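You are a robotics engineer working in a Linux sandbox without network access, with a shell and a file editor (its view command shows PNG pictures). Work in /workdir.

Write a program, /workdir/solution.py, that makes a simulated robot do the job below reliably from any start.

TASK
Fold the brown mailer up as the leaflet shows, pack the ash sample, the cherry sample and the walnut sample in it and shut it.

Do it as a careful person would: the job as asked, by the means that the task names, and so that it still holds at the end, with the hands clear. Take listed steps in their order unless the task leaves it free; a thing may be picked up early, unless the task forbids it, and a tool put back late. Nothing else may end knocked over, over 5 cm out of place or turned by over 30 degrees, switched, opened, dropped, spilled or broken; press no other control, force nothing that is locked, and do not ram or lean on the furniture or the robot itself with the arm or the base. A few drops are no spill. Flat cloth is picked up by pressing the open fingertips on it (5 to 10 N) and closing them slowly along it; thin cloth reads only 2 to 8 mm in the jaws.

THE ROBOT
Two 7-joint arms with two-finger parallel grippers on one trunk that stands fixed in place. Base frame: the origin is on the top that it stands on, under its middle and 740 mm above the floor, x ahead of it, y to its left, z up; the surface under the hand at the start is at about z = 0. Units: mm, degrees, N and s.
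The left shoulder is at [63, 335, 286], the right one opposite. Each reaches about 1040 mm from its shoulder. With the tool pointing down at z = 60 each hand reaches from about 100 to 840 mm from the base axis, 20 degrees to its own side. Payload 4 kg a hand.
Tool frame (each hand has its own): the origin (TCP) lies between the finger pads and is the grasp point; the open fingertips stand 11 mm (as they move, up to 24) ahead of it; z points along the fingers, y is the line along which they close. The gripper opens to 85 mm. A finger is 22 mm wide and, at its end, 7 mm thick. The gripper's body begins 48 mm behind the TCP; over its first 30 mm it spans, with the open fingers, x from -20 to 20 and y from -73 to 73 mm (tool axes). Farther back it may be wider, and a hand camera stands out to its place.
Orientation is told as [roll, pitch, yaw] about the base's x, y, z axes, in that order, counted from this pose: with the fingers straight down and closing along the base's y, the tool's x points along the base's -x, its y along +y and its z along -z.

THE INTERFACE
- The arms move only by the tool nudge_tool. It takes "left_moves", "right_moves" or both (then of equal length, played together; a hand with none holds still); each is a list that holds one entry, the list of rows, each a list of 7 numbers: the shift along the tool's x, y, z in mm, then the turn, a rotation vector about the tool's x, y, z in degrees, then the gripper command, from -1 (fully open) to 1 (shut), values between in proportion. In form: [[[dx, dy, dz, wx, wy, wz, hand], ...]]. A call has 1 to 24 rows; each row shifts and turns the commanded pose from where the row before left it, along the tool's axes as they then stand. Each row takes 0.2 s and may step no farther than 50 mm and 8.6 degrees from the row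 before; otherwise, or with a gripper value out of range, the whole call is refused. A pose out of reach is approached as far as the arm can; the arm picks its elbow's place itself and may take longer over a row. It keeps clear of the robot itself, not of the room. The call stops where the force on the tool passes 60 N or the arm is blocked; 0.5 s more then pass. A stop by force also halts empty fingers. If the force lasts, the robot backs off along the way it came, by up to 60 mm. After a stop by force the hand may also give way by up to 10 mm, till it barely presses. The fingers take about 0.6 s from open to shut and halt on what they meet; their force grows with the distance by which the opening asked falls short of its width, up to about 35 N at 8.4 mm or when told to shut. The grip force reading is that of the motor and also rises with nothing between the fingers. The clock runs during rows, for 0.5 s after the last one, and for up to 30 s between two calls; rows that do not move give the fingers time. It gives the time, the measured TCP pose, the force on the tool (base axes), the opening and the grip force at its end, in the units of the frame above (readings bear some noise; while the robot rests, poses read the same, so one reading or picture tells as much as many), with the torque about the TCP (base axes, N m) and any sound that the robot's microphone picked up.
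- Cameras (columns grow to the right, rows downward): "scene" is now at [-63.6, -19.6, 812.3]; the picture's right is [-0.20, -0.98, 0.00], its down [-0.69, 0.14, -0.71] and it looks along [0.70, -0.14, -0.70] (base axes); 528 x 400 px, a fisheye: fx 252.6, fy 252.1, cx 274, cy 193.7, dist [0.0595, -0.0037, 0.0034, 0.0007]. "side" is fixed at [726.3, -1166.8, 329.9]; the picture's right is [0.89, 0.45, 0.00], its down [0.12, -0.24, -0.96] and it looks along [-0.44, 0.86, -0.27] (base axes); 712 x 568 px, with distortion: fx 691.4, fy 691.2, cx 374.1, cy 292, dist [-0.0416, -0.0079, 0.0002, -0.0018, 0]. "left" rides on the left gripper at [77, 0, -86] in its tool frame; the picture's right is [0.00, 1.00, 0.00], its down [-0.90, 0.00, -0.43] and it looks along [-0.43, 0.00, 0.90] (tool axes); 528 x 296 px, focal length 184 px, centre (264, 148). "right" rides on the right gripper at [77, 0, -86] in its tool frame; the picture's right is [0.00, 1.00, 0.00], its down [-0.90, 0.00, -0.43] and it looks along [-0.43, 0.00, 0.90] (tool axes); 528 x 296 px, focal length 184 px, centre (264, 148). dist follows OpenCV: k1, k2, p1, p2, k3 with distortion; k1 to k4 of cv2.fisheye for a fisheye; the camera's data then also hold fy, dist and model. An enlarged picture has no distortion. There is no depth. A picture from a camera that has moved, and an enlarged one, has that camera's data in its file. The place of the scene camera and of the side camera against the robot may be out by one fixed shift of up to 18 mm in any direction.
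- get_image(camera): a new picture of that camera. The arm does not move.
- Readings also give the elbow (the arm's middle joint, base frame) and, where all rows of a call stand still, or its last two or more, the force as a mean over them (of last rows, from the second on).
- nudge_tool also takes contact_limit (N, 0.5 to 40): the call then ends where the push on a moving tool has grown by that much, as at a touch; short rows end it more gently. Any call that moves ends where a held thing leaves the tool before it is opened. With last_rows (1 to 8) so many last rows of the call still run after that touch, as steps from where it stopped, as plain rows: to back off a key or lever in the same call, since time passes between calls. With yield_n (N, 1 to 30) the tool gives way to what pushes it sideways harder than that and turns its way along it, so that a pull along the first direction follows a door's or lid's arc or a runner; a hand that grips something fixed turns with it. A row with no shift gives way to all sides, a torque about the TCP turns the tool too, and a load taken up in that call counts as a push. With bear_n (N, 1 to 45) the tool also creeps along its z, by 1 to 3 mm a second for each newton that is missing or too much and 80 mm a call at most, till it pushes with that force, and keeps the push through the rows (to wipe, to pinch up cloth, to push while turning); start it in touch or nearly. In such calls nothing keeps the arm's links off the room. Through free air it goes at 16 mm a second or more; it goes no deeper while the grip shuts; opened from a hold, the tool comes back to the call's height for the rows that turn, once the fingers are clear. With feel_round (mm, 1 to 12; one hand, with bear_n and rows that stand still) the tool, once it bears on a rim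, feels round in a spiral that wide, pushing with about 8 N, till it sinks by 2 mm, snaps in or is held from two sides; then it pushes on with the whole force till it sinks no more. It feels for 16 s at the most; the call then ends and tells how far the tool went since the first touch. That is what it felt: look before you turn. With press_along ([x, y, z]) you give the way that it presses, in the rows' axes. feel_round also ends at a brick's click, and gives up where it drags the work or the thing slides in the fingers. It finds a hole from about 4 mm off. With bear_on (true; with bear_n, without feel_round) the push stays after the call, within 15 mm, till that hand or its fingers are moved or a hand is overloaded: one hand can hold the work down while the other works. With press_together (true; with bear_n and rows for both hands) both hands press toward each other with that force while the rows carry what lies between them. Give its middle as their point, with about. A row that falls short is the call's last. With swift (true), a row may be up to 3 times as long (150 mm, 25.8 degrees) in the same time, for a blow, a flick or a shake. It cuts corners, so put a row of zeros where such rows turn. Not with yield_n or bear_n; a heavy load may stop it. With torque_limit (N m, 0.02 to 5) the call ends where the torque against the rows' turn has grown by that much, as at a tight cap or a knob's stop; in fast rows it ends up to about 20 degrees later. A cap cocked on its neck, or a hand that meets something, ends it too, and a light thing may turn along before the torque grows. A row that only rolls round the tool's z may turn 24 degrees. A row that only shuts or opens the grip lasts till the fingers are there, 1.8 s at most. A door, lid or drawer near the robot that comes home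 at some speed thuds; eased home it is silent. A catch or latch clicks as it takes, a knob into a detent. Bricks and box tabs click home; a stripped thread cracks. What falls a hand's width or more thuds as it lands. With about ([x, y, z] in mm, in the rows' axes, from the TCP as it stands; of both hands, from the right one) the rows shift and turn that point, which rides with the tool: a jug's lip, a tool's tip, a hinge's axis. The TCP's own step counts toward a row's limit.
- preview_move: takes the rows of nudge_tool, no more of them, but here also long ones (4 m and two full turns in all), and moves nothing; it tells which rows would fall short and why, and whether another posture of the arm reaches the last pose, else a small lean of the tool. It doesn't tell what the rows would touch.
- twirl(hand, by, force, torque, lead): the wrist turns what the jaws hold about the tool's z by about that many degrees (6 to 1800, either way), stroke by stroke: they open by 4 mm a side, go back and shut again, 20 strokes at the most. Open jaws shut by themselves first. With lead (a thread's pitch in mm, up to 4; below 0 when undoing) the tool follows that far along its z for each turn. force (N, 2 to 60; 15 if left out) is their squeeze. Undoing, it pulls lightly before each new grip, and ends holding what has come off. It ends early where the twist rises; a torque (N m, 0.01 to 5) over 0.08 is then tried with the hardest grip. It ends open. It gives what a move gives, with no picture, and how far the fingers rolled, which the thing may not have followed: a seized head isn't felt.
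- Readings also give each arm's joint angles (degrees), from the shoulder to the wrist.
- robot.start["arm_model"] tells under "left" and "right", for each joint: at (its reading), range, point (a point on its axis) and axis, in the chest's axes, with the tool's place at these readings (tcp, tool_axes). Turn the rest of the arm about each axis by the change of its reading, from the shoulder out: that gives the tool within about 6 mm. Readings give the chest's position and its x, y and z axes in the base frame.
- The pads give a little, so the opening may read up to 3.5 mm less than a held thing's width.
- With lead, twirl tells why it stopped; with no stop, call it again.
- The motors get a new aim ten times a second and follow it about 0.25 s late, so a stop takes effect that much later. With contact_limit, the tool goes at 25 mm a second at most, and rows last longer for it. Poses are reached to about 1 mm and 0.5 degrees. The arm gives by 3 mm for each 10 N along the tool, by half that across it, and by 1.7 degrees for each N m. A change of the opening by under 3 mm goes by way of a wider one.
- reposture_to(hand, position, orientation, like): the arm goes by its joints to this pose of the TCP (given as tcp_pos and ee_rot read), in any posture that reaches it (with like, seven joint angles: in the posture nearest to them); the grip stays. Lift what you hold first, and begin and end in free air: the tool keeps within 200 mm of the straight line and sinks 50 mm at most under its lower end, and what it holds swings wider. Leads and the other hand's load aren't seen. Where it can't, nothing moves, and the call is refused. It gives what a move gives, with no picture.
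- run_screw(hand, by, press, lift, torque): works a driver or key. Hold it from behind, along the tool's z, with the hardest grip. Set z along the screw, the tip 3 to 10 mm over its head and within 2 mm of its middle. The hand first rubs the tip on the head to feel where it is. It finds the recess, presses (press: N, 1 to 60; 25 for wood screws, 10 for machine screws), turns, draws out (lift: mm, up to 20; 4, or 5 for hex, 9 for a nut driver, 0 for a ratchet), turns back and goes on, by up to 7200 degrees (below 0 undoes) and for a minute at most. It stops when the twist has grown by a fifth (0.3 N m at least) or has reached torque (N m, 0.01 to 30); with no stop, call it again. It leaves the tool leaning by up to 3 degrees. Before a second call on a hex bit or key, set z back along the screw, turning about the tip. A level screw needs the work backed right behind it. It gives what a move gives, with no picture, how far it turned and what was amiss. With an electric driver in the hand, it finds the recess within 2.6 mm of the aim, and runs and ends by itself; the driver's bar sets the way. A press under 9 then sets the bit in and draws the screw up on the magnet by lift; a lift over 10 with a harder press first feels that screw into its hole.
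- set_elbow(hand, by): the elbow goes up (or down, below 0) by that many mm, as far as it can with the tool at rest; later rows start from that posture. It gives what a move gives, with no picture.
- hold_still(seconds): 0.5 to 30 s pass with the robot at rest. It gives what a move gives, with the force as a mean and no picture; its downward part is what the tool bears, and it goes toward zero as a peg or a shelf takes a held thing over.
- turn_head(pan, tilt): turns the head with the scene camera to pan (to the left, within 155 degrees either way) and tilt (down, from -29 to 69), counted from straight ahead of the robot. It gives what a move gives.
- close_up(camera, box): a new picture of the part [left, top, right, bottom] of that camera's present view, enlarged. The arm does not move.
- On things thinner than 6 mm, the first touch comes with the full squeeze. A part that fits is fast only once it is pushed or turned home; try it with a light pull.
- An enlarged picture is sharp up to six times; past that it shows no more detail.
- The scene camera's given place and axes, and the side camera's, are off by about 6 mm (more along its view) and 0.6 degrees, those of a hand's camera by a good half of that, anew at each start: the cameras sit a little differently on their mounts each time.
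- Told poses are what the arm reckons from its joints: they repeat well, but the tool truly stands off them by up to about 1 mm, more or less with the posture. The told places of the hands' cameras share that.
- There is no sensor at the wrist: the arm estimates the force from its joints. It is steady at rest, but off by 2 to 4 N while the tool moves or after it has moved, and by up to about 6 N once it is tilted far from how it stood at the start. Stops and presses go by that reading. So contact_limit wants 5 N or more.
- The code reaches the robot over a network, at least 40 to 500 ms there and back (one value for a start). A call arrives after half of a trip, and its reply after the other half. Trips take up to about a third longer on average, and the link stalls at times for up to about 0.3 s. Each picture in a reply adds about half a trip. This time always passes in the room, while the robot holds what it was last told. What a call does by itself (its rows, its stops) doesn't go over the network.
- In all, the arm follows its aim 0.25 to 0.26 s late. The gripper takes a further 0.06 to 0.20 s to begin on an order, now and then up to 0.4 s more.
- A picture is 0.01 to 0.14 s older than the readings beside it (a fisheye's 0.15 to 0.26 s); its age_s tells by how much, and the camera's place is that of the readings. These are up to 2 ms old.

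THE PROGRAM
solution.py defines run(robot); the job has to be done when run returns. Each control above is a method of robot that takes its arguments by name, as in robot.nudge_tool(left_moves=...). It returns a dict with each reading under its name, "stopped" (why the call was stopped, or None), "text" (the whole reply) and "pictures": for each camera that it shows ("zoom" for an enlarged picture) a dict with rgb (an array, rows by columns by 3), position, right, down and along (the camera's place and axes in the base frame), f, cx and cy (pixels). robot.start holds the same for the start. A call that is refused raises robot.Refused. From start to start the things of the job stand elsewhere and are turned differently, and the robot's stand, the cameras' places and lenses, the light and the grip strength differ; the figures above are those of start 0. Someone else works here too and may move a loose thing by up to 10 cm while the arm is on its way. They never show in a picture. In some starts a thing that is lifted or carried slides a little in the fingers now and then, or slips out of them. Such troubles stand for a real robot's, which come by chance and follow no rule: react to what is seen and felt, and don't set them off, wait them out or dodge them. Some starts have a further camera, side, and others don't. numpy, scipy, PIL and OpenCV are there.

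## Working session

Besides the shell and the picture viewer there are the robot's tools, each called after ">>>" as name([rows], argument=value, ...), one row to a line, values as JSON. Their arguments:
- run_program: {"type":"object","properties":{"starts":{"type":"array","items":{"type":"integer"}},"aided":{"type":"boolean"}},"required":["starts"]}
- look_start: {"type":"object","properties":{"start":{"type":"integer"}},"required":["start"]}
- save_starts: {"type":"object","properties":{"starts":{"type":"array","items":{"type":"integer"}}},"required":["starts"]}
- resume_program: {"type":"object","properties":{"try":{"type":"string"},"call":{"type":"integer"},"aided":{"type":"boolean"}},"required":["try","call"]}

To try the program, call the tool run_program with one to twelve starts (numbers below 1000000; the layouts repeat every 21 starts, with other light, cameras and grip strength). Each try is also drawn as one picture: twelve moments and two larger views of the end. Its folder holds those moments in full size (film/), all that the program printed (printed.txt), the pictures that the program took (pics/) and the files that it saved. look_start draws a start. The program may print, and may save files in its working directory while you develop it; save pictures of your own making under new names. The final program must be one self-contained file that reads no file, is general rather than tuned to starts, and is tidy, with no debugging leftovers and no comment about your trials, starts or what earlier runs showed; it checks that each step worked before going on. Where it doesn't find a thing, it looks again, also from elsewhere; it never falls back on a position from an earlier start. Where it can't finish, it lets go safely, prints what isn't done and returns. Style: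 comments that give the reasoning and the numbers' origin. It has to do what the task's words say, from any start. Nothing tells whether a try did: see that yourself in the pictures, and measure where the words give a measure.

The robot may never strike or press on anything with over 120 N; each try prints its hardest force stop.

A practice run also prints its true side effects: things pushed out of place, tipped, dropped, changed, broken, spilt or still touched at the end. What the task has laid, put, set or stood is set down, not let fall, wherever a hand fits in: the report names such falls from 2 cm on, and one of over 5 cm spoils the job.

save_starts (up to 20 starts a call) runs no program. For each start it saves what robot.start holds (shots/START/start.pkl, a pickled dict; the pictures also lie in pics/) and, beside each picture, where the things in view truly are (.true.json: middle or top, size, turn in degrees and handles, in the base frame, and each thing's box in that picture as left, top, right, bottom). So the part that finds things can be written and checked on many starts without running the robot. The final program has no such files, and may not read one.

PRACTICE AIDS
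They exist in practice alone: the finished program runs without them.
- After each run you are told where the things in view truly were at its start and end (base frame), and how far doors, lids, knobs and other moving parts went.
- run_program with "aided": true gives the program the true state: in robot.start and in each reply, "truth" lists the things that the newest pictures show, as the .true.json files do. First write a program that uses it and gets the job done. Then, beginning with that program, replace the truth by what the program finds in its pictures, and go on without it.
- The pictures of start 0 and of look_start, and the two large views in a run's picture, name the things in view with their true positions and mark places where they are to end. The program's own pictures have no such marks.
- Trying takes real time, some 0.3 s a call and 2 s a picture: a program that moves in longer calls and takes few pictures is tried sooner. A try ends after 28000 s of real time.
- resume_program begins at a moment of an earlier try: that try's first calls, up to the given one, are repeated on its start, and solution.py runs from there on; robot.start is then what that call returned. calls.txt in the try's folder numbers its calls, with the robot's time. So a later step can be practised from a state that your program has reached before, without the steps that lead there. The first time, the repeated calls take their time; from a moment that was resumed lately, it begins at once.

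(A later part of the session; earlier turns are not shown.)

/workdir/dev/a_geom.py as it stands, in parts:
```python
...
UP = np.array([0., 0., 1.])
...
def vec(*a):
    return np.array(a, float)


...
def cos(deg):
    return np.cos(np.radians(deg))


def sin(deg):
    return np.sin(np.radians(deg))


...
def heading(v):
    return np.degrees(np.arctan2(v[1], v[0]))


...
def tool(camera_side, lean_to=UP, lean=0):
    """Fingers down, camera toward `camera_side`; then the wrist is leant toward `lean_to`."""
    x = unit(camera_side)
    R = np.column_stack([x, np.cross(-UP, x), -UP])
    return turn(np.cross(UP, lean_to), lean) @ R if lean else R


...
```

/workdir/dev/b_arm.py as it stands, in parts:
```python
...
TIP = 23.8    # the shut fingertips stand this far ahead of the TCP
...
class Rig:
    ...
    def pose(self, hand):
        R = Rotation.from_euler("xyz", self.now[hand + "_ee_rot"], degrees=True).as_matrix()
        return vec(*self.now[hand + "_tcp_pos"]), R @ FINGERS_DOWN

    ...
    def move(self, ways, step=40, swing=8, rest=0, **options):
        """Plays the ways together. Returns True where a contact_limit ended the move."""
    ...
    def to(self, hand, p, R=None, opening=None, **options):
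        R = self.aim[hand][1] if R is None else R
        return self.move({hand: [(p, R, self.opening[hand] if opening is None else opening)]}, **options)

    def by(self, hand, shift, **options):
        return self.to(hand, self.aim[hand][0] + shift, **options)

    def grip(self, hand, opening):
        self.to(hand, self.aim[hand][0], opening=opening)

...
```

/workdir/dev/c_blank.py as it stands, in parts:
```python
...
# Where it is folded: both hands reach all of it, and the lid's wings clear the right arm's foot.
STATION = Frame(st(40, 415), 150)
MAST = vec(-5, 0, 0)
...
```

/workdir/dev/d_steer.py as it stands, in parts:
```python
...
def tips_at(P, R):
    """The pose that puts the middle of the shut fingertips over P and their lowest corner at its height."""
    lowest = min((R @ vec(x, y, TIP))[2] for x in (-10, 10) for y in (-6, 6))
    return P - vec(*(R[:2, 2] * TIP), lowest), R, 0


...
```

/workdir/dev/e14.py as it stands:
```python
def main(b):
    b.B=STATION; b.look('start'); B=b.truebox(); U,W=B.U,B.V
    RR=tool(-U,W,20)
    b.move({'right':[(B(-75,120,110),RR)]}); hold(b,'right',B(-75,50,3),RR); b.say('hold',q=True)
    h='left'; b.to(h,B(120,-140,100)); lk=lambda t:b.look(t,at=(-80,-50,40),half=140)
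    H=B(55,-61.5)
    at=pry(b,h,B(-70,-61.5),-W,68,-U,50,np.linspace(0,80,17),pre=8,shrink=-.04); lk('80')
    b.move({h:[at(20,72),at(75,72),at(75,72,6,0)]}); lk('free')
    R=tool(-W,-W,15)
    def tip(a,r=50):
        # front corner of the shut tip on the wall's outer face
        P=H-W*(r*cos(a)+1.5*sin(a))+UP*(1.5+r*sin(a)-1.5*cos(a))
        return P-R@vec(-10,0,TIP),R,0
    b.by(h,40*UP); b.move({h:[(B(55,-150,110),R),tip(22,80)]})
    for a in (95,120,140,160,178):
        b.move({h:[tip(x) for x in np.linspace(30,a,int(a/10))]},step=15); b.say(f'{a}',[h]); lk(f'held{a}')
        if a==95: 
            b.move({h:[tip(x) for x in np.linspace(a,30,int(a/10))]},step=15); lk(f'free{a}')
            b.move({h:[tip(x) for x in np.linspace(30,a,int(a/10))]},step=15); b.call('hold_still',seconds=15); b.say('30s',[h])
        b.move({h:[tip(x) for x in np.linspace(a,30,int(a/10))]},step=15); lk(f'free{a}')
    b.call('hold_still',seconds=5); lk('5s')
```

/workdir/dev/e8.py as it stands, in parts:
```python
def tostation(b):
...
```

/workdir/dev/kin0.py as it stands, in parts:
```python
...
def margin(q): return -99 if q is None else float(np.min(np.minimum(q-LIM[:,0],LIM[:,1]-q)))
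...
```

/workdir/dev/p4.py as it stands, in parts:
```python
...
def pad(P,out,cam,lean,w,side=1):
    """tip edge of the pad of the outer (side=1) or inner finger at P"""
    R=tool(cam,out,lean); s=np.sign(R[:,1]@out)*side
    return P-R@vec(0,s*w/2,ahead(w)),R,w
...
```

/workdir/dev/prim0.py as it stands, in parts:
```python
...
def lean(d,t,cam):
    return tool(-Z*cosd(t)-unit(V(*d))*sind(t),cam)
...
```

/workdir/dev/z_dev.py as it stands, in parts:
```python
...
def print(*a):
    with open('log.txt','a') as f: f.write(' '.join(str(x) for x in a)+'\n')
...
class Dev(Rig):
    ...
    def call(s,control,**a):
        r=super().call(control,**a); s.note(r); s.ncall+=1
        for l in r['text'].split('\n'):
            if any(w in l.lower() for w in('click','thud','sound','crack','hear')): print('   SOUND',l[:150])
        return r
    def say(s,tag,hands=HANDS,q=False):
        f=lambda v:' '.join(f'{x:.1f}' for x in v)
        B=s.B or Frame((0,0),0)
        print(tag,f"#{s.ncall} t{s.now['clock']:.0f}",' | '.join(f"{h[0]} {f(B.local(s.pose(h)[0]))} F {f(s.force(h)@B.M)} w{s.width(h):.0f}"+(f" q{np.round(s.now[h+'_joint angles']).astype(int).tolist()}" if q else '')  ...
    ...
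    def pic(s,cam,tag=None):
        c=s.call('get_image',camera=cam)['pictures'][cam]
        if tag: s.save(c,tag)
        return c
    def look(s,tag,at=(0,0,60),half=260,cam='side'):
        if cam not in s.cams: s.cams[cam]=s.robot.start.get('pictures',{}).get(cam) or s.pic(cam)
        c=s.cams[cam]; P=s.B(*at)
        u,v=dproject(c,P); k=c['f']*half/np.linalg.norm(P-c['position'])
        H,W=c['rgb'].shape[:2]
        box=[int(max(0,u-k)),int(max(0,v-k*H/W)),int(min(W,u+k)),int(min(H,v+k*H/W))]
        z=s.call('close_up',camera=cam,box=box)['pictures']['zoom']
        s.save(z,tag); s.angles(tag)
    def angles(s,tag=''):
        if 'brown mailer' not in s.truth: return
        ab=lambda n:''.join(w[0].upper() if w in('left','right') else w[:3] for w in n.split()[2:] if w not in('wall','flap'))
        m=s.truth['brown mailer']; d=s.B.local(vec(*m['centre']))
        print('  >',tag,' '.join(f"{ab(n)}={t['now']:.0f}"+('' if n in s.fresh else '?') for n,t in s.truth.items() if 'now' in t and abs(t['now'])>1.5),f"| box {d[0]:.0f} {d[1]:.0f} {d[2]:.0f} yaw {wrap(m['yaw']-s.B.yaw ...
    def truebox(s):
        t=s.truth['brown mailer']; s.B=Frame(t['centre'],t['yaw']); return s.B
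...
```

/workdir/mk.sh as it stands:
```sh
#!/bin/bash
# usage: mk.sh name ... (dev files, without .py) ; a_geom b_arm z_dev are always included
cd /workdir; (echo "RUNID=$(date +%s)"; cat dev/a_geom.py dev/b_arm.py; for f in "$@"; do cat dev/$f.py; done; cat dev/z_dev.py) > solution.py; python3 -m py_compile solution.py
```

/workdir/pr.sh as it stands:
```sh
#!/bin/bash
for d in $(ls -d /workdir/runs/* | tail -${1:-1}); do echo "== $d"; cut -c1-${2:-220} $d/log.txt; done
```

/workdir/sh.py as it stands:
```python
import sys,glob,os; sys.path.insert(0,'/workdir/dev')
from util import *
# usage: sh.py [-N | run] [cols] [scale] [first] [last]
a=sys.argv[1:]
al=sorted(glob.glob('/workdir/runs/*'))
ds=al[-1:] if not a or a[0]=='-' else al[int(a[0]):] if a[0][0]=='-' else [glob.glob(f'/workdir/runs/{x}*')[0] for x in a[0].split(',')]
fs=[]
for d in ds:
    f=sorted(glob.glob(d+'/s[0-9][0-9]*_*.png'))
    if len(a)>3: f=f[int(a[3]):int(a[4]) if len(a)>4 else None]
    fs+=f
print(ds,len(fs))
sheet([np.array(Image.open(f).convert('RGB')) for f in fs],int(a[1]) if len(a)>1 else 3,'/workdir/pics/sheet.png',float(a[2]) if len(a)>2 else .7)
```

View /workdir/pics/sheet.png

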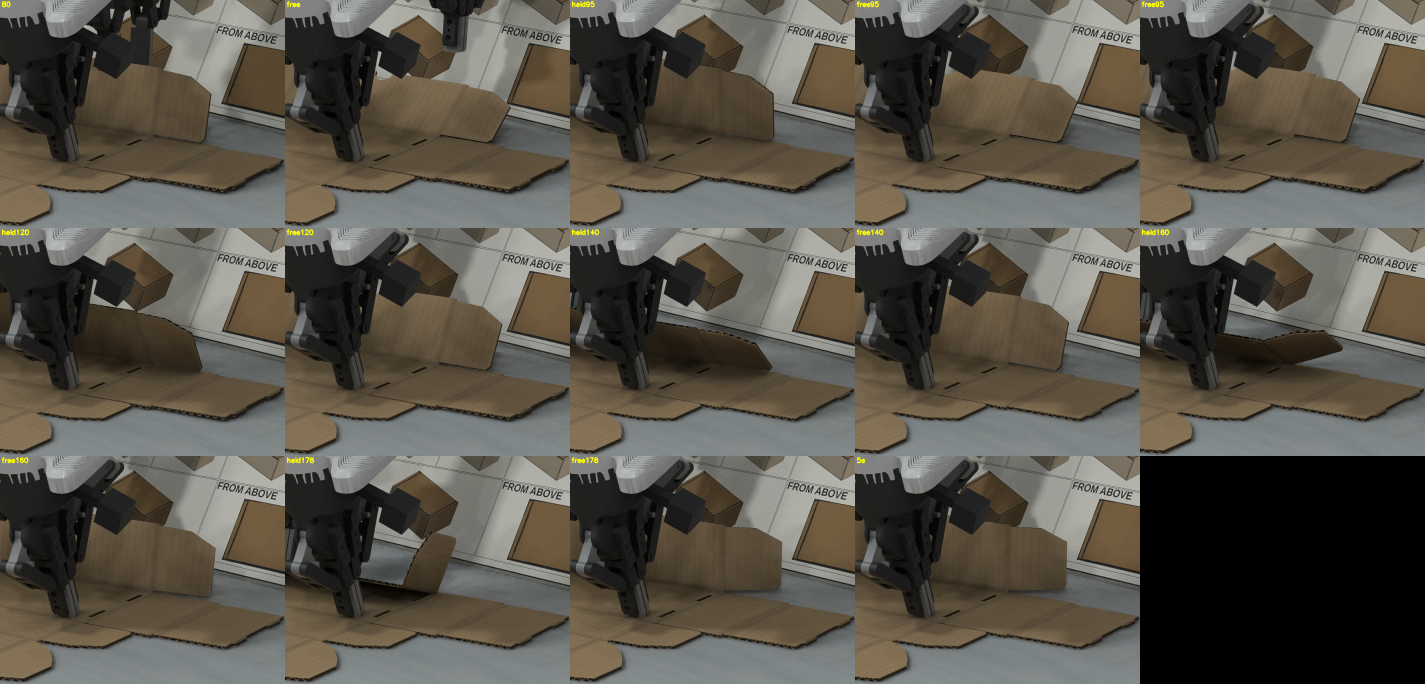

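```bash
cd /workdir
python3 - <<'E'
s=open('dev/e14.py').read()
i=s.index("    for a in (95,120")
s=s[:i]+'''    a=133
    for T in (0,4,8,16,30,60):
        b.move({h:[tip(x) for x in np.linspace(40,a,8)]},step=20); b.say(f'{a}',[h]); b.pic('right'); b.angles(f'held')
        for k in range(int(np.ceil(T/30))): b.call('hold_still',seconds=min(T,30))
        b.say(f'{T}s',[h])
        b.move({h:[tip(x) for x in np.linspace(a,40,8)]},step=20); lk(f'free{T}')
    b.call('hold_still',seconds=20); lk('20s')
'''
open('dev/e15.py','w').write(s)
E
./mk.sh c_blank d_steer p4 e15 && timeout 100 python3 dry.py 17 1
```

```text
ok
calls 47 clock 56
```

>>> resume_program(try="020_start17", call=13, aided=true)

```text
start 17: the program ran to its end; ended at 234 s after 48 calls; force stops 0; side effects: sample box is still touched; picture: runs/029_start17/film.png
truly, at the start (base frame, mm): brown mailer middle [282.0, -366.0, 2.0], turned -170.0 degrees; ash sample middle [453.0, -730.0, 8.0], turned 83.0 degrees; brown mailer inside top [282.0, -370.0, 3.0], turned -170.0 degrees; cherry sample middle [518.0, -658.0, 8.0], turned 145.0 degrees; walnut sample middle [663.0, -526.0, 8.0], turned -173.0 degrees; leaflet middle [531.0, -78.0, 133.0], turned -41.0 degrees; brown mailer left lid wing middle [432.0, -532.0, 2.0], turned to 0.0 degrees (shut 90.0, open 0.0); brown mailer left front ear middle [390.0, -249.0, 2.0], turned to -0.0 degrees (shut 90.0, open 0.0); brown mailer lid middle [316.0, -553.0, 2.0], turned to 0.0 degrees (shut 90.0, open 0.0); brown mailer left back ear middle [424.0, -436.0, 2.0], turned to 0.0 degrees (shut 90.0, open 0.0); brown mailer tuck flap middle [333.0, -642.0, 2.0], turned to -0.0 degrees (shut 90.0, open 0.0); brown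 mailer back wall middle [299.0, -460.0, 2.0], turned to -0.0 degrees (shut 90.0, open 0.0); brown mailer front wall middle [264.0, -272.0, 2.0], turned to 0.0 degrees (shut 90.0, open 0.0); brown mailer left outer wall middle [417.0, -341.0, 2.0], turned to 0.0 degrees (shut 90.0, open 0.0); brown mailer right lid wing middle [200.0, -575.0, 2.0], turned to 0.0 degrees (shut 90.0, open 0.0); brown mailer left wall top middle [455.0, -334.0, 2.0], turned to 0.0 degrees (shut 90.0, open 0.0)
truly, at the end (base frame, mm): brown mailer middle [319.0, -267.0, 2.0], turned 151.0 degrees; ash sample middle [453.0, -730.0, 8.0], turned 83.0 degrees; brown mailer inside top [317.0, -270.0, 3.0], turned 151.0 degrees; cherry sample middle [518.0, -658.0, 8.0], turned 145.0 degrees; walnut sample middle [663.0, -526.0, 8.0], turned -173.0 degrees; brown mailer left back ear middle [384.0, -412.0, 2.0], turned to 0.2 degrees (shut 90.0, open 0.0); brown mailer front wall middle [352.0, -207.0, 35.0], turned to 78.6 degrees (shut 90.0, open 0.0); brown mailer back wall middle [272.0, -351.0, 2.0], turned to 0.1 degrees (shut 90.0, open 0.0); brown mailer left outer wall middle [440.0, -334.0, 2.0], turned to 0.2 degrees (shut 90.0, open 0.0); brown mailer right front ear middle [241.0, -145.0, 34.0], turned to -0.0 degrees (shut 90.0, open 0.0); brown mailer left wall top middle [473.0, -352.0, 2.0], turned to -0.0 degrees (shut 90.0, open 0.0); brown mailer left front ear middle [464.0, -269.0, 34.0], turned to -0.2 degrees (shut 90.0, open 0.0); brown mailer left lid wing middle [329.0, -491.0, 2.0], turned to 0.2 degrees (shut 90.0, open 0.0); brown mailer left inner wall middle [505.0, -371.0, 2.0], turned to -0.0 degrees (shut 90.0, open 0.0); brown mailer lid middle [226.0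, -433.0, 2.0], turned to -0.1 degrees (shut 90.0, open 0.0); brown mailer right outer wall middle [198.0, -200.0, 2.0], turned to 0.0 degrees (shut 90.0, open 0.0)
truly, parts that move: brown mailer left lid wing turns from 90 (shut) to 0 (open) degrees: 0 at the start, 0 to 0.3 on the way, 0.2 at the end; brown mailer left front ear turns from 90 (shut) to 0 (open) degrees: -0 at the start, -0.2 to 0.1 on the way, -0.2 at the end; brown mailer lid turns from 90 (shut) to 0 (open) degrees: 0 at the start, -0.1 to 0 on the way, -0.1 at the end; brown mailer left back ear turns from 90 (shut) to 0 (open) degrees: 0 at the start, 0 to 0.2 on the way, 0.2 at the end; brown mailer tuck flap turns from 90 (shut) to 0 (open) degrees: -0 at the start, -0 to 0.1 on the way, 0.1 at the end; brown mailer back wall turns from 90 (shut) to 0 (open) degrees: -0 at the start, -0 to 0.1 on the way, 0.1 at the end; brown mailer front wall turns from 90 (shut) to 0 (open) degrees: 0 at the start, 0 to 133.1 on the way, 78.6 at the end; brown mailer left outer wall turns from 90 (shut) to 0 (open) degrees: 0 at the start, 0 to 0.8 on the way, 0.2 at the end
```

```bash
cd /workdir && ./pr.sh 1
```

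```text
== /workdir/runs/029_start17
  > start  | box 1 2 2 yaw 0 tilt 0
hold #6 t42 l 174.7 -77.8 94.2 F 0.5 -0.9 0.8 w0 q[72, 36, 1, 100, -1, 44, -41] | r -74.8 58.4 25.0 F 0.2 2.1 28.2 w0 q[-47, 40, -28, 139, -49, 4, 44]
edge #10 t48 l -71.7 -105.7 23.2 F 1.5 -8.2 4.3 w52
lifted #11 t52 l -71.7 -53.3 90.5 F 1.3 -6.7 7.7 w51
  > 80 fro=76 | box 0 0 2 yaw 0 tilt 0
  > free fro=37 | box 0 0 2 yaw 0 tilt 0
133 #17 t62 l 54.4 -45.5 59.4 F -0.8 -5.9 1.0 w0
  > held fro=132 | box 1 1 2 yaw 0 tilt 0
0s #18 t62 l 54.4 -45.5 59.4 F -0.8 -5.9 1.0 w0
  > free0 fro=67 | box 1 1 2 yaw 0 tilt 0
133 #21 t67 l 54.5 -44.0 59.6 F -1.8 -3.3 4.1 w0
  > held fro=133 | box 1 1 2 yaw 0 tilt 0
4s #23 t72 l 54.7 -43.9 59.5 F -2.1 -3.1 3.6 w0
  > free4 fro=77 | box 1 1 2 yaw 0 tilt 0
133 #26 t77 l 54.7 -44.3 59.2 F -2.8 -3.9 2.0 w0
  > held fro=133 | box 1 1 2 yaw 0 tilt 0
8s #28 t86 l 54.9 -44.6 59.6 F -0.1 -3.5 2.2 w0
  > free8 fro=79 | box 1 1 2 yaw 1 tilt 0
133 #31 t91 l 54.8 -44.9 59.4 F -1.8 -4.4 2.1 w0
  > held fro=133 | box 1 1 2 yaw 1 tilt 0
16s #33 t108 l 54.8 -44.7 59.2 F -0.1 -3.1 1.8 w0
  > free16 fro=79 | box 1 1 2 yaw 1 tilt 0
133 #36 t113 l 54.4 -45.0 59.5 F -1.4 -5.2 1.6 w0
  > held fro=132 | box 1 1 2 yaw 1 tilt 0
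30s #38 t144 l 54.8 -44.8 59.5 F -0.4 -3.8 2.3 w0
  > free30 fro=79 | box 1 1 2 yaw 1 tilt 0
133 #41 t149 l 54.3 -44.7 59.7 F -1.8 -2.9 2.0 w0
  > held fro=132 | box 1 1 2 yaw 1 tilt 0
60s #44 t210 l 55.0 -44.5 59.6 F -1.1 -2.3 2.5 w0
  > free60 fro=79 | box 1 1 2 yaw 1 tilt 0
  > 20s fro=79 | box 1 1 2 yaw 1 tilt 0
```

```bash
cd /workdir
cat > /tmp/chain.py <<'E'
import numpy as np
from scipy.optimize import minimize
def solve(Ls,ks,ms,target,x0,ka=1.5):
    def pts(a):
        T=np.radians(np.cumsum(a)); return np.cumsum(np.c_[Ls*np.cos(T),Ls*np.sin(T)],0)
    def E(a):
        P=pts(a); mid=(P+np.r_[[[0,0]],P[:-1]])/2
        return .5*(ks*1000*a*np.radians(a)).sum()+(ms*mid[:,1]).sum()+.5*ka*((P[-1]-target)**2).sum()
    r=minimize(E,x0,bounds=[(0,90),(-30,180),(-30,180)]); P=pts(r.x); F=ka*(target-P[-1]); return r.x,F
for name,Ls,ks,ms,path in (('lid',[69.3,119.6,61],[.0053,.0048,.0047],[.1,.17,.055],[(244,0),(243,8),(242,16),(239,30),(233,45),(224,62),(212,80),(195,100),(170,125),(140,150),(100,175)]),
   ('side',[69.2,7.2,65.6],[.0033,.0033,.0032],[.043,.004,.038],[(136,0),(135,8),(134,16),(130,28),(123,42),(112,57),(97,72),(78,85),(55,95),(30,100)])):
  for soft in (1,.55):
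    x=np.ones(3); print(name,soft)
    for t in path:
        x,F=solve(np.array(Ls),np.array(ks)*soft,np.array(ms),np.array(t),x+.5)
        print(' ',t,x.round(),'F',np.linalg.norm(F).round(1),'gamma',np.degrees(np.arctan2(F[1],-F[0])).round(),'T',x.sum().round())
E
python3 /tmp/chain.py
```

```text
lid 1
  (244, 0) [ 0. -5. 14.] F 7.0 gamma -0.0 T 9.0
  (243, 8) [ 0. -4. 19.] F 6.8 gamma -3.0 T 15.0
  (242, 16) [ 0. -2. 21.] F 6.6 gamma -5.0 T 19.0
  (239, 30) [ 0.  1. 26.] F 6.4 gamma -9.0 T 27.0
  (233, 45) [ 0.  4. 33.] F 6.3 gamma -13.0 T 37.0
  (224, 62) [ 0.  8. 40.] F 6.2 gamma -19.0 T 49.0
  (212, 80) [ 0. 14. 46.] F 6.1 gamma -24.0 T 60.0
  (195, 100) [ 0. 21. 52.] F 6.0 gamma -31.0 T 73.0
  (170, 125) [ 0. 34. 52.] F 5.6 gamma -40.0 T 86.0
  (140, 150) [ 0. 50. 44.] F 4.5 gamma -45.0 T 94.0
  (100, 175) [ 9. 56. 42.] F 4.1 gamma -55.0 T 107.0
lid 0.55
  (244, 0) [ 0. -8. 23.] F 3.8 gamma -0.0 T 16.0
  (243, 8) [ 0. -6. 26.] F 3.8 gamma -2.0 T 20.0
  (242, 16) [ 0. -4. 28.] F 3.7 gamma -5.0 T 24.0
  (239, 30) [ 0. -0. 31.] F 3.5 gamma -8.0 T 31.0
  (233, 45) [ 0.  3. 37.] F 3.5 gamma -13.0 T 40.0
  (224, 62) [ 0.  7. 44.] F 3.4 gamma -18.0 T 51.0
  (212, 80) [ 0. 13. 49.] F 3.4 gamma -24.0 T 62.0
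  (195, 100) [ 0. 21. 54.] F 3.3 gamma -31.0 T 75.0
  (170, 125) [ 0. 33. 55.] F 3.1 gamma -39.0 T 88.0
  (140, 150) [ 0. 49. 47.] F 2.6 gamma -45.0 T 96.0
  (100, 175) [ 8. 58. 42.] F 2.2 gamma -54.0 T 107.0
side 1
  (136, 0) [ 12. -12. -13.] F 4.2 gamma 5.0 T -13.0
  (135, 8) [ 16. -13. -14.] F 4.6 gamma 2.0 T -11.0
  (134, 16) [ 20. -13. -14.] F 4.9 gamma -1.0 T -7.0
  (130, 28) [ 28. -15. -18.] F 5.3 gamma -4.0 T -5.0
  (123, 42) [ 38. -19. -22.] F 5.6 gamma -8.0 T -2.0
  (112, 57) [ 51. -23. -27.] F 5.9 gamma -14.0 T 1.0
  (97, 72) [ 64. -28. -30.] F 6.4 gamma -20.0 T 6.0
  (78, 85) [ 76. -30. -30.] F 13.1 gamma -38.0 T 16.0
  (55, 95) [ 88. -30. -30.] F 21.4 gamma -53.0 T 28.0
  (30, 100) [ 90. -16. -30.] F 43.4 gamma -47.0 T 44.0
side 0.55
  (136, 0) [ 14. -14. -15.] F 2.4 gamma 6.0 T -15.0
  (135, 8) [ 19. -15. -17.] F 2.5 gamma 3.0 T -13.0
  (134, 16) [ 22. -15. -17.] F 2.7 gamma 0.0 T -10.0
  (130, 28) [ 30. -18. -20.] F 2.9 gamma -3.0 T -7.0
  (123, 42) [ 40. -21. -24.] F 3.0 gamma -7.0 T -4.0
  (112, 57) [ 52. -25. -29.] F 3.2 gamma -13.0 T -1.0
  (97, 72) [ 65. -30. -30.] F 4.8 gamma -25.0 T 5.0
  (78, 85) [ 76. -30. -30.] F 12.9 gamma -42.0 T 16.0
  (55, 95) [ 89. -30. -30.] F 21.3 gamma -56.0 T 29.0
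  (30, 100) [ 90. -17. -30.] F 43.4 gamma -47.0 T 43.0
```

```bash
cd /workdir && cat > dev/f_prim.py <<'E'
# ---------------------------------------------------------------- folding: the single moves

# Corners of the two shut fingertips, from the middle of their end face (tool axes).
TIP_CORNERS = np.array([(a * x, b * y, z) for x, y, z in ((9, 6.5, 0), (11, 6.5, -3), (8, 12.6, -7))
                        for a in (1, -1) for b in (1, -1)])


def ahead(opening):
    """How far the tips stand ahead of the TCP: they swing on 57 mm links (11 open, 23.8 shut)."""
    return np.sqrt(57.15 ** 2 - (opening / 2 - 6.2) ** 2) - 33


def pad_at(P, out, camera_side, lean, opening):
    """The pose that puts the end of the outer finger's pad at P; the fingers part along `out`."""
    R = tool(camera_side, out, lean)
    return P - R @ vec(0, np.sign(R[:, 1] @ out) * opening / 2, ahead(opening)), R, opening


class Crease:
    """A point on a crease, the way its panel lies when flat, and the way it rises."""

    def __init__(self, point, flat, rise=UP):
        self.point, self.flat, self.rise = point, flat, rise

    def way(self, angle):
        return self.flat * cos(angle) + self.rise * sin(angle)

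    def push(self, angle, radius, R):
        """The pose in which the shut tips touch the panel's outer face."""
        normal = self.way(angle + 90)
        tip = self.point + radius * self.way(angle) - (1.5 + (TIP_CORNERS @ R.T @ normal).max()) * normal
        return tip - TIP * R[:, 2], R, 0

    def angle(self, p, R):
        """The panel's angle while the shut tips push it."""
        angles = np.arange(0, 180, .25)
        gaps = [abs((self.push(a, 0, R)[0] - p) @ self.way(a + 90)) for a in angles]
        return angles[np.argmin(gaps)]


def hold_down(rig, hand, P, R, over, force=30):
    """Presses the shut tips on the card at P, coming down from `over` mm above."""
    p = tips_at(P, R)[0]
    rig.move({hand: [(p + over * UP, R, 0), (p + 12 * UP, R)]})
    rig.to(hand, p - 2 * UP, step=6)
    rig.call("nudge_tool", **{hand + "_moves": [[[0, 0, 0, 0, 0, 0, 1]] * 4]},
             bear_n=force, bear_on=True, press_along=(R.T @ -UP).tolist())


def lift_off(rig, hand, height, way=UP):
    rig.by(hand, 25 * way)
    rig.aim[hand] = rig.pose(hand)    # the press had shifted the aim
    rig.by(hand, (height - 25) * way)


def pry(rig, hand, crease, length, camera_side, angle):
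    """Lifts a flat panel by friction on its cut edge; no fingertip can get under it.
    It takes 5 N on the edge, that is 4.5 mm of the arm's give; 7 mm leaves a margin."""
    def at(r, z):    # leant by 6 degrees, the inner finger clears the card
        return pad_at(crease.point * [1, 1, 0] + crease.flat * r + z * UP, crease.flat, camera_side, 6, 50)

    def give(along):
        return (rig.pose(hand)[0] - rig.aim[hand][0]) @ along

    rig.move({hand: [at(length + 10, 45), at(length + 10, 6), at(length + 7, 2)]})
    r = length - 7
    rig.move({hand: [at(length + 5, -1.5), at(r, -1.5)]}, step=4)
    for _ in range(3):
        if give(crease.flat) > 5.5:
            break
        r -= 7 - give(crease.flat)
        rig.move({hand: [at(r, -1.5)]}, step=4)
    shift = r + 7 - length
    rig.say(f'edge give {give(crease.flat):.1f} shift {shift:.1f}', [hand])
    radius = lambda a: length - 7 + a / 30    # less squeeze as the pad comes to bear the panel
    rig.move({hand: [at(shift + radius(a) * cos(a), radius(a) * sin(a)) for a in np.arange(0, angle + 1, 5)]}, rest=5)
    rig.say(f'lifted give {give(crease.way(angle)):.1f}', [hand])
    top = (length + 4) * sin(angle)
    return at, top


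def sweep(rig, hand, crease, radius, first, last, R, seconds=8):
    """Pushes a panel round its crease and holds it there while the crease takes its set."""
    axes = R if callable(R) else lambda a: R
    rig.move({hand: [crease.push(a, radius, axes(a)) for a in np.linspace(first, last, int((last - first) / 10) + 2)]}, step=20)
    aim = last
    for _ in range(3):    # the arm gives
        short = last - crease.angle(*rig.pose(hand))
        rig.say(f'short {short:.1f}', [hand])
        if short < 1.5 or aim > last + 15:
            break
        aim += 1.2 * short
        rig.move({hand: [crease.push(aim, radius, axes(last))]})
    if seconds:
        rig.call("hold_still", seconds=seconds)
E
cat > dev/e16.py <<'E'
def front_wall(b,B):
    U,V=B.U,B.V; lk=lambda t:b.look(t,at=(0,0,60),half=200)
    hold_down(b,'right',B(-75,50,3),tool(-U,V,20),70)
    h='left'; b.to(h,B(120,-140,100))
    at,top=pry(b,h,Crease(B(-70,-61.5,1.5),-V),68,-U,80); lk('pried')
    b.move({h:[at(25,top),at(75,top+10)]})
    c=Crease(B(55,-61.5,1.5),-V); R=tool(-U,-V,15)
    b.move({h:[(B(55,-150,105),R,0),c.push(20,82,R)]})
    sweep(b,h,c,52,25,143,R); lk('front143')
    b.move({h:[c.push(a,58,R) for a in (130,115,100,85,70)]+[(B(55,-110,130),R)]}); lift_off(b,'right',100); lk('free')
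def back_wall(b,B):
    U,V=B.U,B.V; lk=lambda t:b.look(t,at=(0,90,100),half=260)
    h='right'; b.to(h,B(-70,290,110))
    hold_down(b,'left',B(-50,-25,3),tool(-V,-V,12),110); b.say('hold',q=True)
    at,top=pry(b,h,Crease(B(-55,250.4,1.5),V),61,-U,50); lk('pried')
    c=Crease(B(-60,61.5,1.5),V); R=lambda lean:tool(-U,V,lean)
    b.move({h:[at(80,top),tips_at(B(-60,335,40),R(45)),tips_at(B(-60,325,4),R(45))]}); lk('free')
    b.move({h:[tips_at(B(-60,285,4),R(45))]+[c.push(a,215-a/8,R(45-a/4)) for a in range(10,86,5)]},step=20,rest=5); lk('scooped')
    b.move({h:[c.push(a,r,R(l)) for a,r,l in ((70,215,30),(55,240,40),(40,275,50),(22,275,55),(12,200,55))]}); lk('free'); b.say('low',[h],q=True)
    b.move({h:[c.push(18,110,R(55)),c.push(35,62,R(55))]},step=25); lk('in')
    c=Crease(B(-70,61.5,1.5),V)
    sweep(b,h,c,52,45,143,lambda a:R(55-a/14)); lk('back143'); b.say('held',q=True)
    b.move({h:[c.push(a,55,R(55-a/14)) for a in range(130,60,-15)]+[c.push(25,150,R(55))]}); lk('free')
def main(b):
    b.B=STATION; b.look('start'); B=b.truebox()
    b.to('right',B(-75,120,110))
    front_wall(b,B); B=b.truebox(); back_wall(b,B)
E
./mk.sh c_blank d_steer f_prim e16 && timeout 100 python3 dry.py 17 1
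```

```text
ok
calls 46 clock 74
```

>>> resume_program(try="020_start17", call=13, aided=true)

```text
start 17: the program ran to its end; ended at 121 s after 43 calls; force stops 0; side effects: sample box is still touched; picture: runs/030_start17/film.png
truly, at the start (base frame, mm): brown mailer middle [282.0, -366.0, 2.0], turned -170.0 degrees; ash sample middle [453.0, -730.0, 8.0], turned 83.0 degrees; brown mailer inside top [282.0, -370.0, 3.0], turned -170.0 degrees; cherry sample middle [518.0, -658.0, 8.0], turned 145.0 degrees; walnut sample middle [663.0, -526.0, 8.0], turned -173.0 degrees; leaflet middle [531.0, -78.0, 133.0], turned -41.0 degrees; brown mailer left lid wing middle [432.0, -532.0, 2.0], turned to 0.0 degrees (shut 90.0, open 0.0); brown mailer left front ear middle [390.0, -249.0, 2.0], turned to -0.0 degrees (shut 90.0, open 0.0); brown mailer lid middle [316.0, -553.0, 2.0], turned to 0.0 degrees (shut 90.0, open 0.0); brown mailer left back ear middle [424.0, -436.0, 2.0], turned to 0.0 degrees (shut 90.0, open 0.0); brown mailer tuck flap middle [333.0, -642.0, 2.0], turned to -0.0 degrees (shut 90.0, open 0.0); brown mailer back wall middle [299.0, -460.0, 2.0], turned to -0.0 degrees (shut 90.0, open 0.0); brown mailer front wall middle [264.0, -272.0, 2.0], turned to 0.0 degrees (shut 90.0, open 0.0); brown mailer left outer wall middle [417.0, -341.0, 2.0], turned to 0.0 degrees (shut 90.0, open 0.0); brown mailer right lid wing middle [200.0, -575.0, 2.0], turned to 0.0 degrees (shut 90.0, open 0.0); brown mailer left wall top middle [455.0, -334.0, 2.0], turned to 0.0 degrees (shut 90.0, open 0.0)
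truly, at the end (base frame, mm): brown mailer middle [331.0, -259.0, 2.0], turned 153.0 degrees; ash sample middle [453.0, -730.0, 8.0], turned 83.0 degrees; brown mailer inside top [329.0, -262.0, 3.0], turned 153.0 degrees; cherry sample middle [518.0, -658.0, 8.0], turned 145.0 degrees; walnut sample middle [663.0, -526.0, 8.0], turned -173.0 degrees; brown mailer front wall middle [363.0, -195.0, 34.0], turned to 72.8 degrees (shut 90.0, open 0.0); brown mailer left outer wall middle [455.0, -321.0, 2.0], turned to 0.3 degrees (shut 90.0, open 0.0); brown mailer left front ear middle [477.0, -252.0, 33.0], turned to -0.5 degrees (shut 90.0, open 0.0); brown mailer back wall middle [298.0, -325.0, 34.0], turned to 69.6 degrees (shut 90.0, open 0.0); brown mailer left back ear middle [413.0, -381.0, 33.0], turned to 0.1 degrees (shut 90.0, open 0.0); brown mailer left wall top middle [488.0, -338.0, 2.0], turned to -0.0 degrees (shut 90.0, open 0.0); brown mailer lid middle [279.0, -364.0, 117.0], turned to -11.9 degrees (shut 90.0, open 0.0); brown mailer left lid wing middle [384.0, -417.0, 117.0], turned to 0.2 degrees (shut 90.0, open 0.0); brown mailer left inner wall middle [522.0, -354.0, 2.0], turned to -0.0 degrees (shut 90.0, open 0.0); brown mailer tuck flap middle [261.0, -399.0, 197.0], turned to 17.2 degrees (shut 90.0, open 0.0); brown mailer right front ear middle [249.0, -138.0, 33.0], turned to -0.5 degrees (shut 90.0, open 0.0)
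truly, parts that move: brown mailer left lid wing turns from 90 (shut) to 0 (open) degrees: 0 at the start, 0 to 0.3 on the way, 0.2 at the end; brown mailer left front ear turns from 90 (shut) to 0 (open) degrees: -0 at the start, -12.7 to 0.1 on the way, -0.5 at the end; brown mailer lid turns from 90 (shut) to 0 (open) degrees: 0 at the start, -41.3 to 56.5 on the way, -11.9 at the end; brown mailer left back ear turns from 90 (shut) to 0 (open) degrees: 0 at the start, 0 to 0.1 on the way, 0.1 at the end; brown mailer tuck flap turns from 90 (shut) to 0 (open) degrees: -0 at the start, -0 to 43.6 on the way, 17.2 at the end; brown mailer back wall turns from 90 (shut) to 0 (open) degrees: -0 at the start, -0 to 129.4 on the way, 69.6 at the end; brown mailer front wall turns from 90 (shut) to 0 (open) degrees: 0 at the start, 0 to 141.1 on the way, 72.8 at the end; brown mailer left outer wall turns from 90 (shut) to 0 (open) degrees: 0 at the start, 0 to 0.8 on the way, 0.3 at the end
```

```bash
cd /workdir && ./pr.sh 1 && python3 sh.py - 4 .5 1
```

```text
== /workdir/runs/030_start17
  > start  | box 1 2 2 yaw 0 tilt 0
edge give 6.1 shift 0.0 #9 t47 l -71.5 -105.9 23.1 F 1.5 -8.2 2.8 w52
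lifted give 5.0 #10 t52 l -71.7 -52.7 90.7 F 1.4 -6.2 8.0 w51
  > pried fro=76 | box 0 0 2 yaw 0 tilt 0
short 3.2 #14 t59 l 54.0 -31.1 61.0 F 0.3 -8.8 4.3 w0
short 0.0 #15 t60 l 54.1 -28.8 58.7 F 0.6 -9.9 5.8 w0
  > front143 Rfroear=-13 fro=141 Lfroear=-13 | box 0 1 2 yaw 1 tilt 0
  > free fro=73 | box 0 1 2 yaw 1 tilt 0
hold #25 t83 l -51.5 -28.6 28.0 F 8.8 -5.4 28.3 w0 q[63, 62, 14, 59, -27, 57, -104] | r -70.5 290.7 109.6 F 0.5 0.7 0.6 w0 q[-76, 26, -9, 123, -17, 45, 51]
edge give 7.4 shift 0.0 #27 t86 r -56.3 289.1 22.6 F 0.7 12.7 1.1 w54
lifted give 3.7 #28 t90 r -57.9 267.8 67.3 F -1.9 7.2 3.2 w52
  > pried tuc=44 fro=73 | box -3 -3 2 yaw 0 tilt 0
  > free tuc=18 fro=73 | box -3 -3 2 yaw 0 tilt 0
  > scooped tuc=18? lid=15 fro=73 | box -5 -13 2 yaw 2 tilt 0
  > free tuc=22 lid=15 fro=73 | box -5 -13 2 yaw 2 tilt 0
low #35 t102 r -60.8 280.3 41.7 F -0.3 2.6 1.3 w0 q[-91, 57, -12, 107, -23, 64, 71]
  > in tuc=22 lid=56 fro=73 bac=13 Rlidwin=-9 | box -5 -13 2 yaw 2 tilt 0
short 5.5 #38 t107 r -69.6 40.8 55.3 F -2.2 8.7 10.6 w0
short -0.2 #39 t108 r -69.6 37.1 52.1 F -2.5 9.5 14.2 w0
  > back143 tuc=17 lid=-41 fro=73 bac=129 Rlidwin=-9? | box -6 -14 2 yaw 2 tilt 0
held #41 t117 l -59.2 -31.2 28.2 F -0.4 -8.0 28.7 w0 q[62, 62, 14, 59, -27, 56, -103] | r -69.6 36.7 51.4 F -2.1 8.1 13.0 w0 q[-73, 54, -38, 138, -57, 16, 72]
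  > free tuc=17 lid=-12 fro=73 bac=70 Rlidwin=-9? | box -6 -14 2 yaw 2 tilt 0
['/workdir/runs/030_start17'] 10
```

View /workdir/pics/sheet.png

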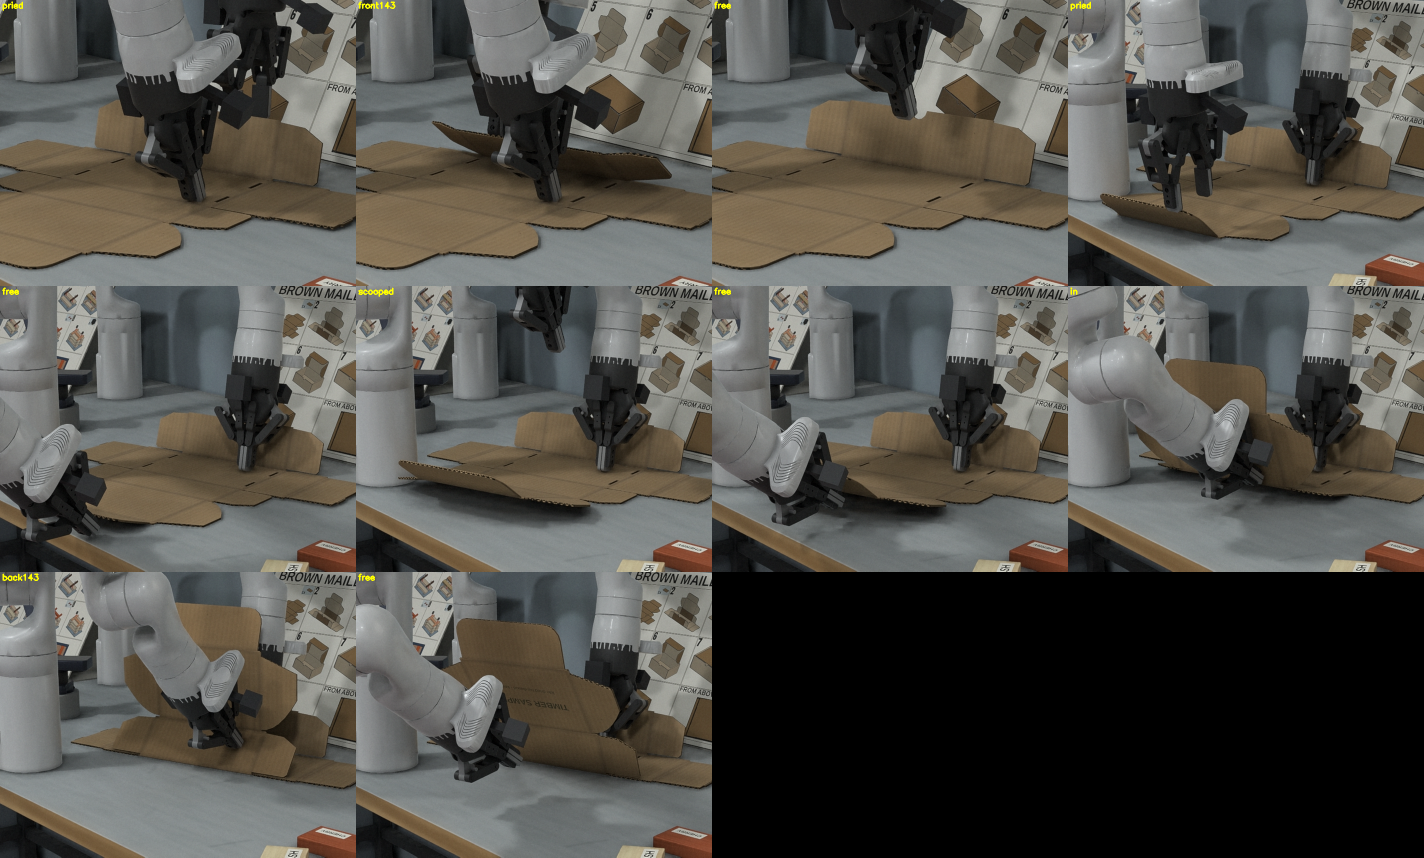

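```bash
cd /workdir
sed -i 's/STATION = Frame(st(40, 415), 150)/STATION = Frame(st(30, 440), 150)/' dev/c_blank.py
python3 - <<'E'
s=open('dev/f_prim.py').read()
s=s.replace("R, seconds=8):","R, again=3):")
s=s.replace('''    if seconds:
        rig.call("hold_still", seconds=seconds)
''','''    for _ in range(again):
        rig.move({hand: [crease.push(aim - back, radius, axes(last)) for back in (12, 24, 12, 0)]}, rest=4)
''')
open('dev/f_prim.py','w').write(s)
E
cat > dev/e16.py <<'E'
def front_wall(b,B):
    U,V=B.U,B.V; lk=lambda t:b.look(t,at=(0,0,60),half=200)
    hold_down(b,'right',B(-75,50,3),tool(-U,V,20),70)
    h='left'; b.to(h,B(120,-140,100))
    at,top=pry(b,h,Crease(B(-70,-61.5,1.5),-V),68,-U,80)
    b.move({h:[at(25,top),at(75,top+10)]})
    c=Crease(B(55,-61.5,1.5),-V); R=tool(-U,-V,15)
    b.move({h:[(B(55,-150,105),R,0),c.push(20,82,R)]})
    sweep(b,h,c,52,25,145,R); lk('front')
    b.move({h:[c.push(a,58,R) for a in (130,115,100,85,70)]+[(B(55,-110,130),R)]}); lift_off(b,'right',100); lk('free')
def scoop(b,h,c,cam,start,radii,last,lean=lambda a:45-a/4):
    at=lambda a,r,l=None:pad_at(c.point+r*c.way(a),c.flat,cam,lean(a) if l is None else l,50)
    low=lambda r,z:pad_at(c.point*[1,1,0]+r*c.flat+z*UP,c.flat,cam,45,50)
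    b.move({h:[low(start+15,45),low(start+10,8)]})
    b.move({h:[low(radii[0],8)]+[at(a,np.interp(a,(10,last),radii)) for a in np.linspace(10,last,12)]},step=20,rest=5)
    return at
def back_wall(b,B):
    U,V=B.U,B.V; lk=lambda t:b.look(t,at=(0,90,100),half=260)
    h='right'; b.to(h,B(-70,290,110))
    hold_down(b,'left',B(-50,-25,3),tool(-V,-V,12),110); b.say('hold',q=True)
    at,top=pry(b,h,Crease(B(-55,250.4,1.5),V),61,-U,70); lk('pried')
    c=Crease(B(-60,61.5,1.5),V); R=lambda lean:tool(-U,V,lean)
    b.move({h:[at(30,top),at(80,top)]})
    at=scoop(b,h,c,-U,250,(212,200),85); lk('scooped')
    b.move({h:[at(70,215),at(55,245),at(42,285,45)]+[c.push(a,r,R(55)) for a,r in ((22,285),(12,200))]}); lk('free')
    b.move({h:[c.push(18,110,R(55)),c.push(32,62,R(55))]},step=25); lk('in')
    c=Crease(B(-70,61.5,1.5),V)
    sweep(b,h,c,52,42,147,lambda a:R(55-a/14)); lk('back'); b.say('held',q=True)
    b.move({h:[c.push(a,55,R(55-a/14)) for a in range(130,60,-15)]+[c.push(25,150,R(55))]}); lk('free')
def ear(b,h,B,side,end,lk):
    out,inward=side*B.U,-end*B.V
    c=Crease(B(side*100,end*62.3,12),out,inward)
    def R(a):
        sl=20 if end<0 else np.interp(a,(0,120),(-5,25))
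        d=out*cos(sl)+inward*sin(sl); cam=np.cross(UP,d); cam=cam*np.sign(cam@-B.V)
        return tool(cam,d,45)
    p=c.push(-30,55,R(0))
    b.move({h:[(p[0]+40*out+70*UP,p[1],0),(p[0]+30*out,p[1]),p]})
    sweep(b,h,c,44,-20,152,R); lk('ear')
    b.move({h:[c.push(a,44,R(a)) for a in range(135,60,-15)]+[c.push(60,70,R(60))]}); b.by(h,60*out+70*UP); lk('free')
def side_wall(b,h,B,side):
    out=side*B.U; cam=-B.V; lk=lambda t:b.look(t,at=(side*110,0,60),half=150)
    at,top=pry(b,h,Crease(B(side*175.8,0,1.5),out),69,cam,70); lk('pried')
    b.move({h:[at(32,top),at(85,top)]})
    c=Crease(B(side*103,-5,1.5),out)
    at=scoop(b,h,c,cam,142,(102,92),70); lk('scooped')
    def fork(Po,lean,w): return pad_at(c.point*[1,1,0]-out*Po[0]+UP*Po[1],out,cam,lean,w)
    b.move({h:[at(55,105),at(40,135,45),fork((-135,14),55,66)]}); lk('free')
    b.move({h:[fork((-47*cos(a)-1.5*sin(a),1.5+47*sin(a)),55,66) for a in range(15,91,15)]},step=20); lk('up'); b.say('up',[h],q=True)
    for way in([(60,47),(75,47),(90,47)],[(105,47),(120,46),(135,41)],[(150,36),(165,34)]):
        poses=[]
        for phi,z in way:
            Pi=vec(7.2*sin(phi/2)+45*sin(phi)+1.5*-cos(phi),70.7+7.2*cos(phi/2)+45*cos(phi)+1.5*sin(phi)); d=Pi-(-1.5,z)
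            poses.append(fork((-1.5,z),max(0,heading(d)),np.linalg.norm(d)))
        b.move({h:poses},step=10,swing=5); lk(f'roll{phi}'); b.say('roll',[h])
    b.move({h:[fork((-1.5,34),0,15),fork((-1.5,34),0,10)]}); b.grip(h,0); lk('pinch'); b.say('pinch',[h])
    b.grip(h,30); b.by(h,80*UP); lk('free')
def main(b):
    tostation(b); B=b.truebox()
    b.move({'right':[(b.aim['right'][0]+30*UP,tool(-B.U)),(B(-75,120,110),tool(-B.U))]})
    front_wall(b,B); B=b.truebox(); back_wall(b,B); B=b.truebox()
    lift_off(b,'left',25); hold_down(b,'left',B(65,-5,3),tool(-B.V,-B.V,8),22)
    b.to('right',B(-260,200,120)); b.say('EARS',q=True)
    lk=lambda t:b.look(t,at=(-110,0,60),half=150)
    ear(b,'right',B,-1,1,lk); ear(b,'right',B,-1,-1,lk); b.say('SIDE',q=True)
    side_wall(b,'right',b.truebox(),-1)
E
sed -i '/^def main/,$d' dev/e8.py
./mk.sh c_blank d_steer f_prim e8 e16 && timeout 100 python3 dry.py 17 1
```

```text
DRY call 85 right margin -1 [ 558. -414.   78.] wrist dist 714
DRY call 88 right margin 1 [ 524. -395.   86.] wrist dist 694
DRY call 90 right margin -4 [ 522. -393.   51.] wrist dist 709
ok
calls 103 clock 175
```

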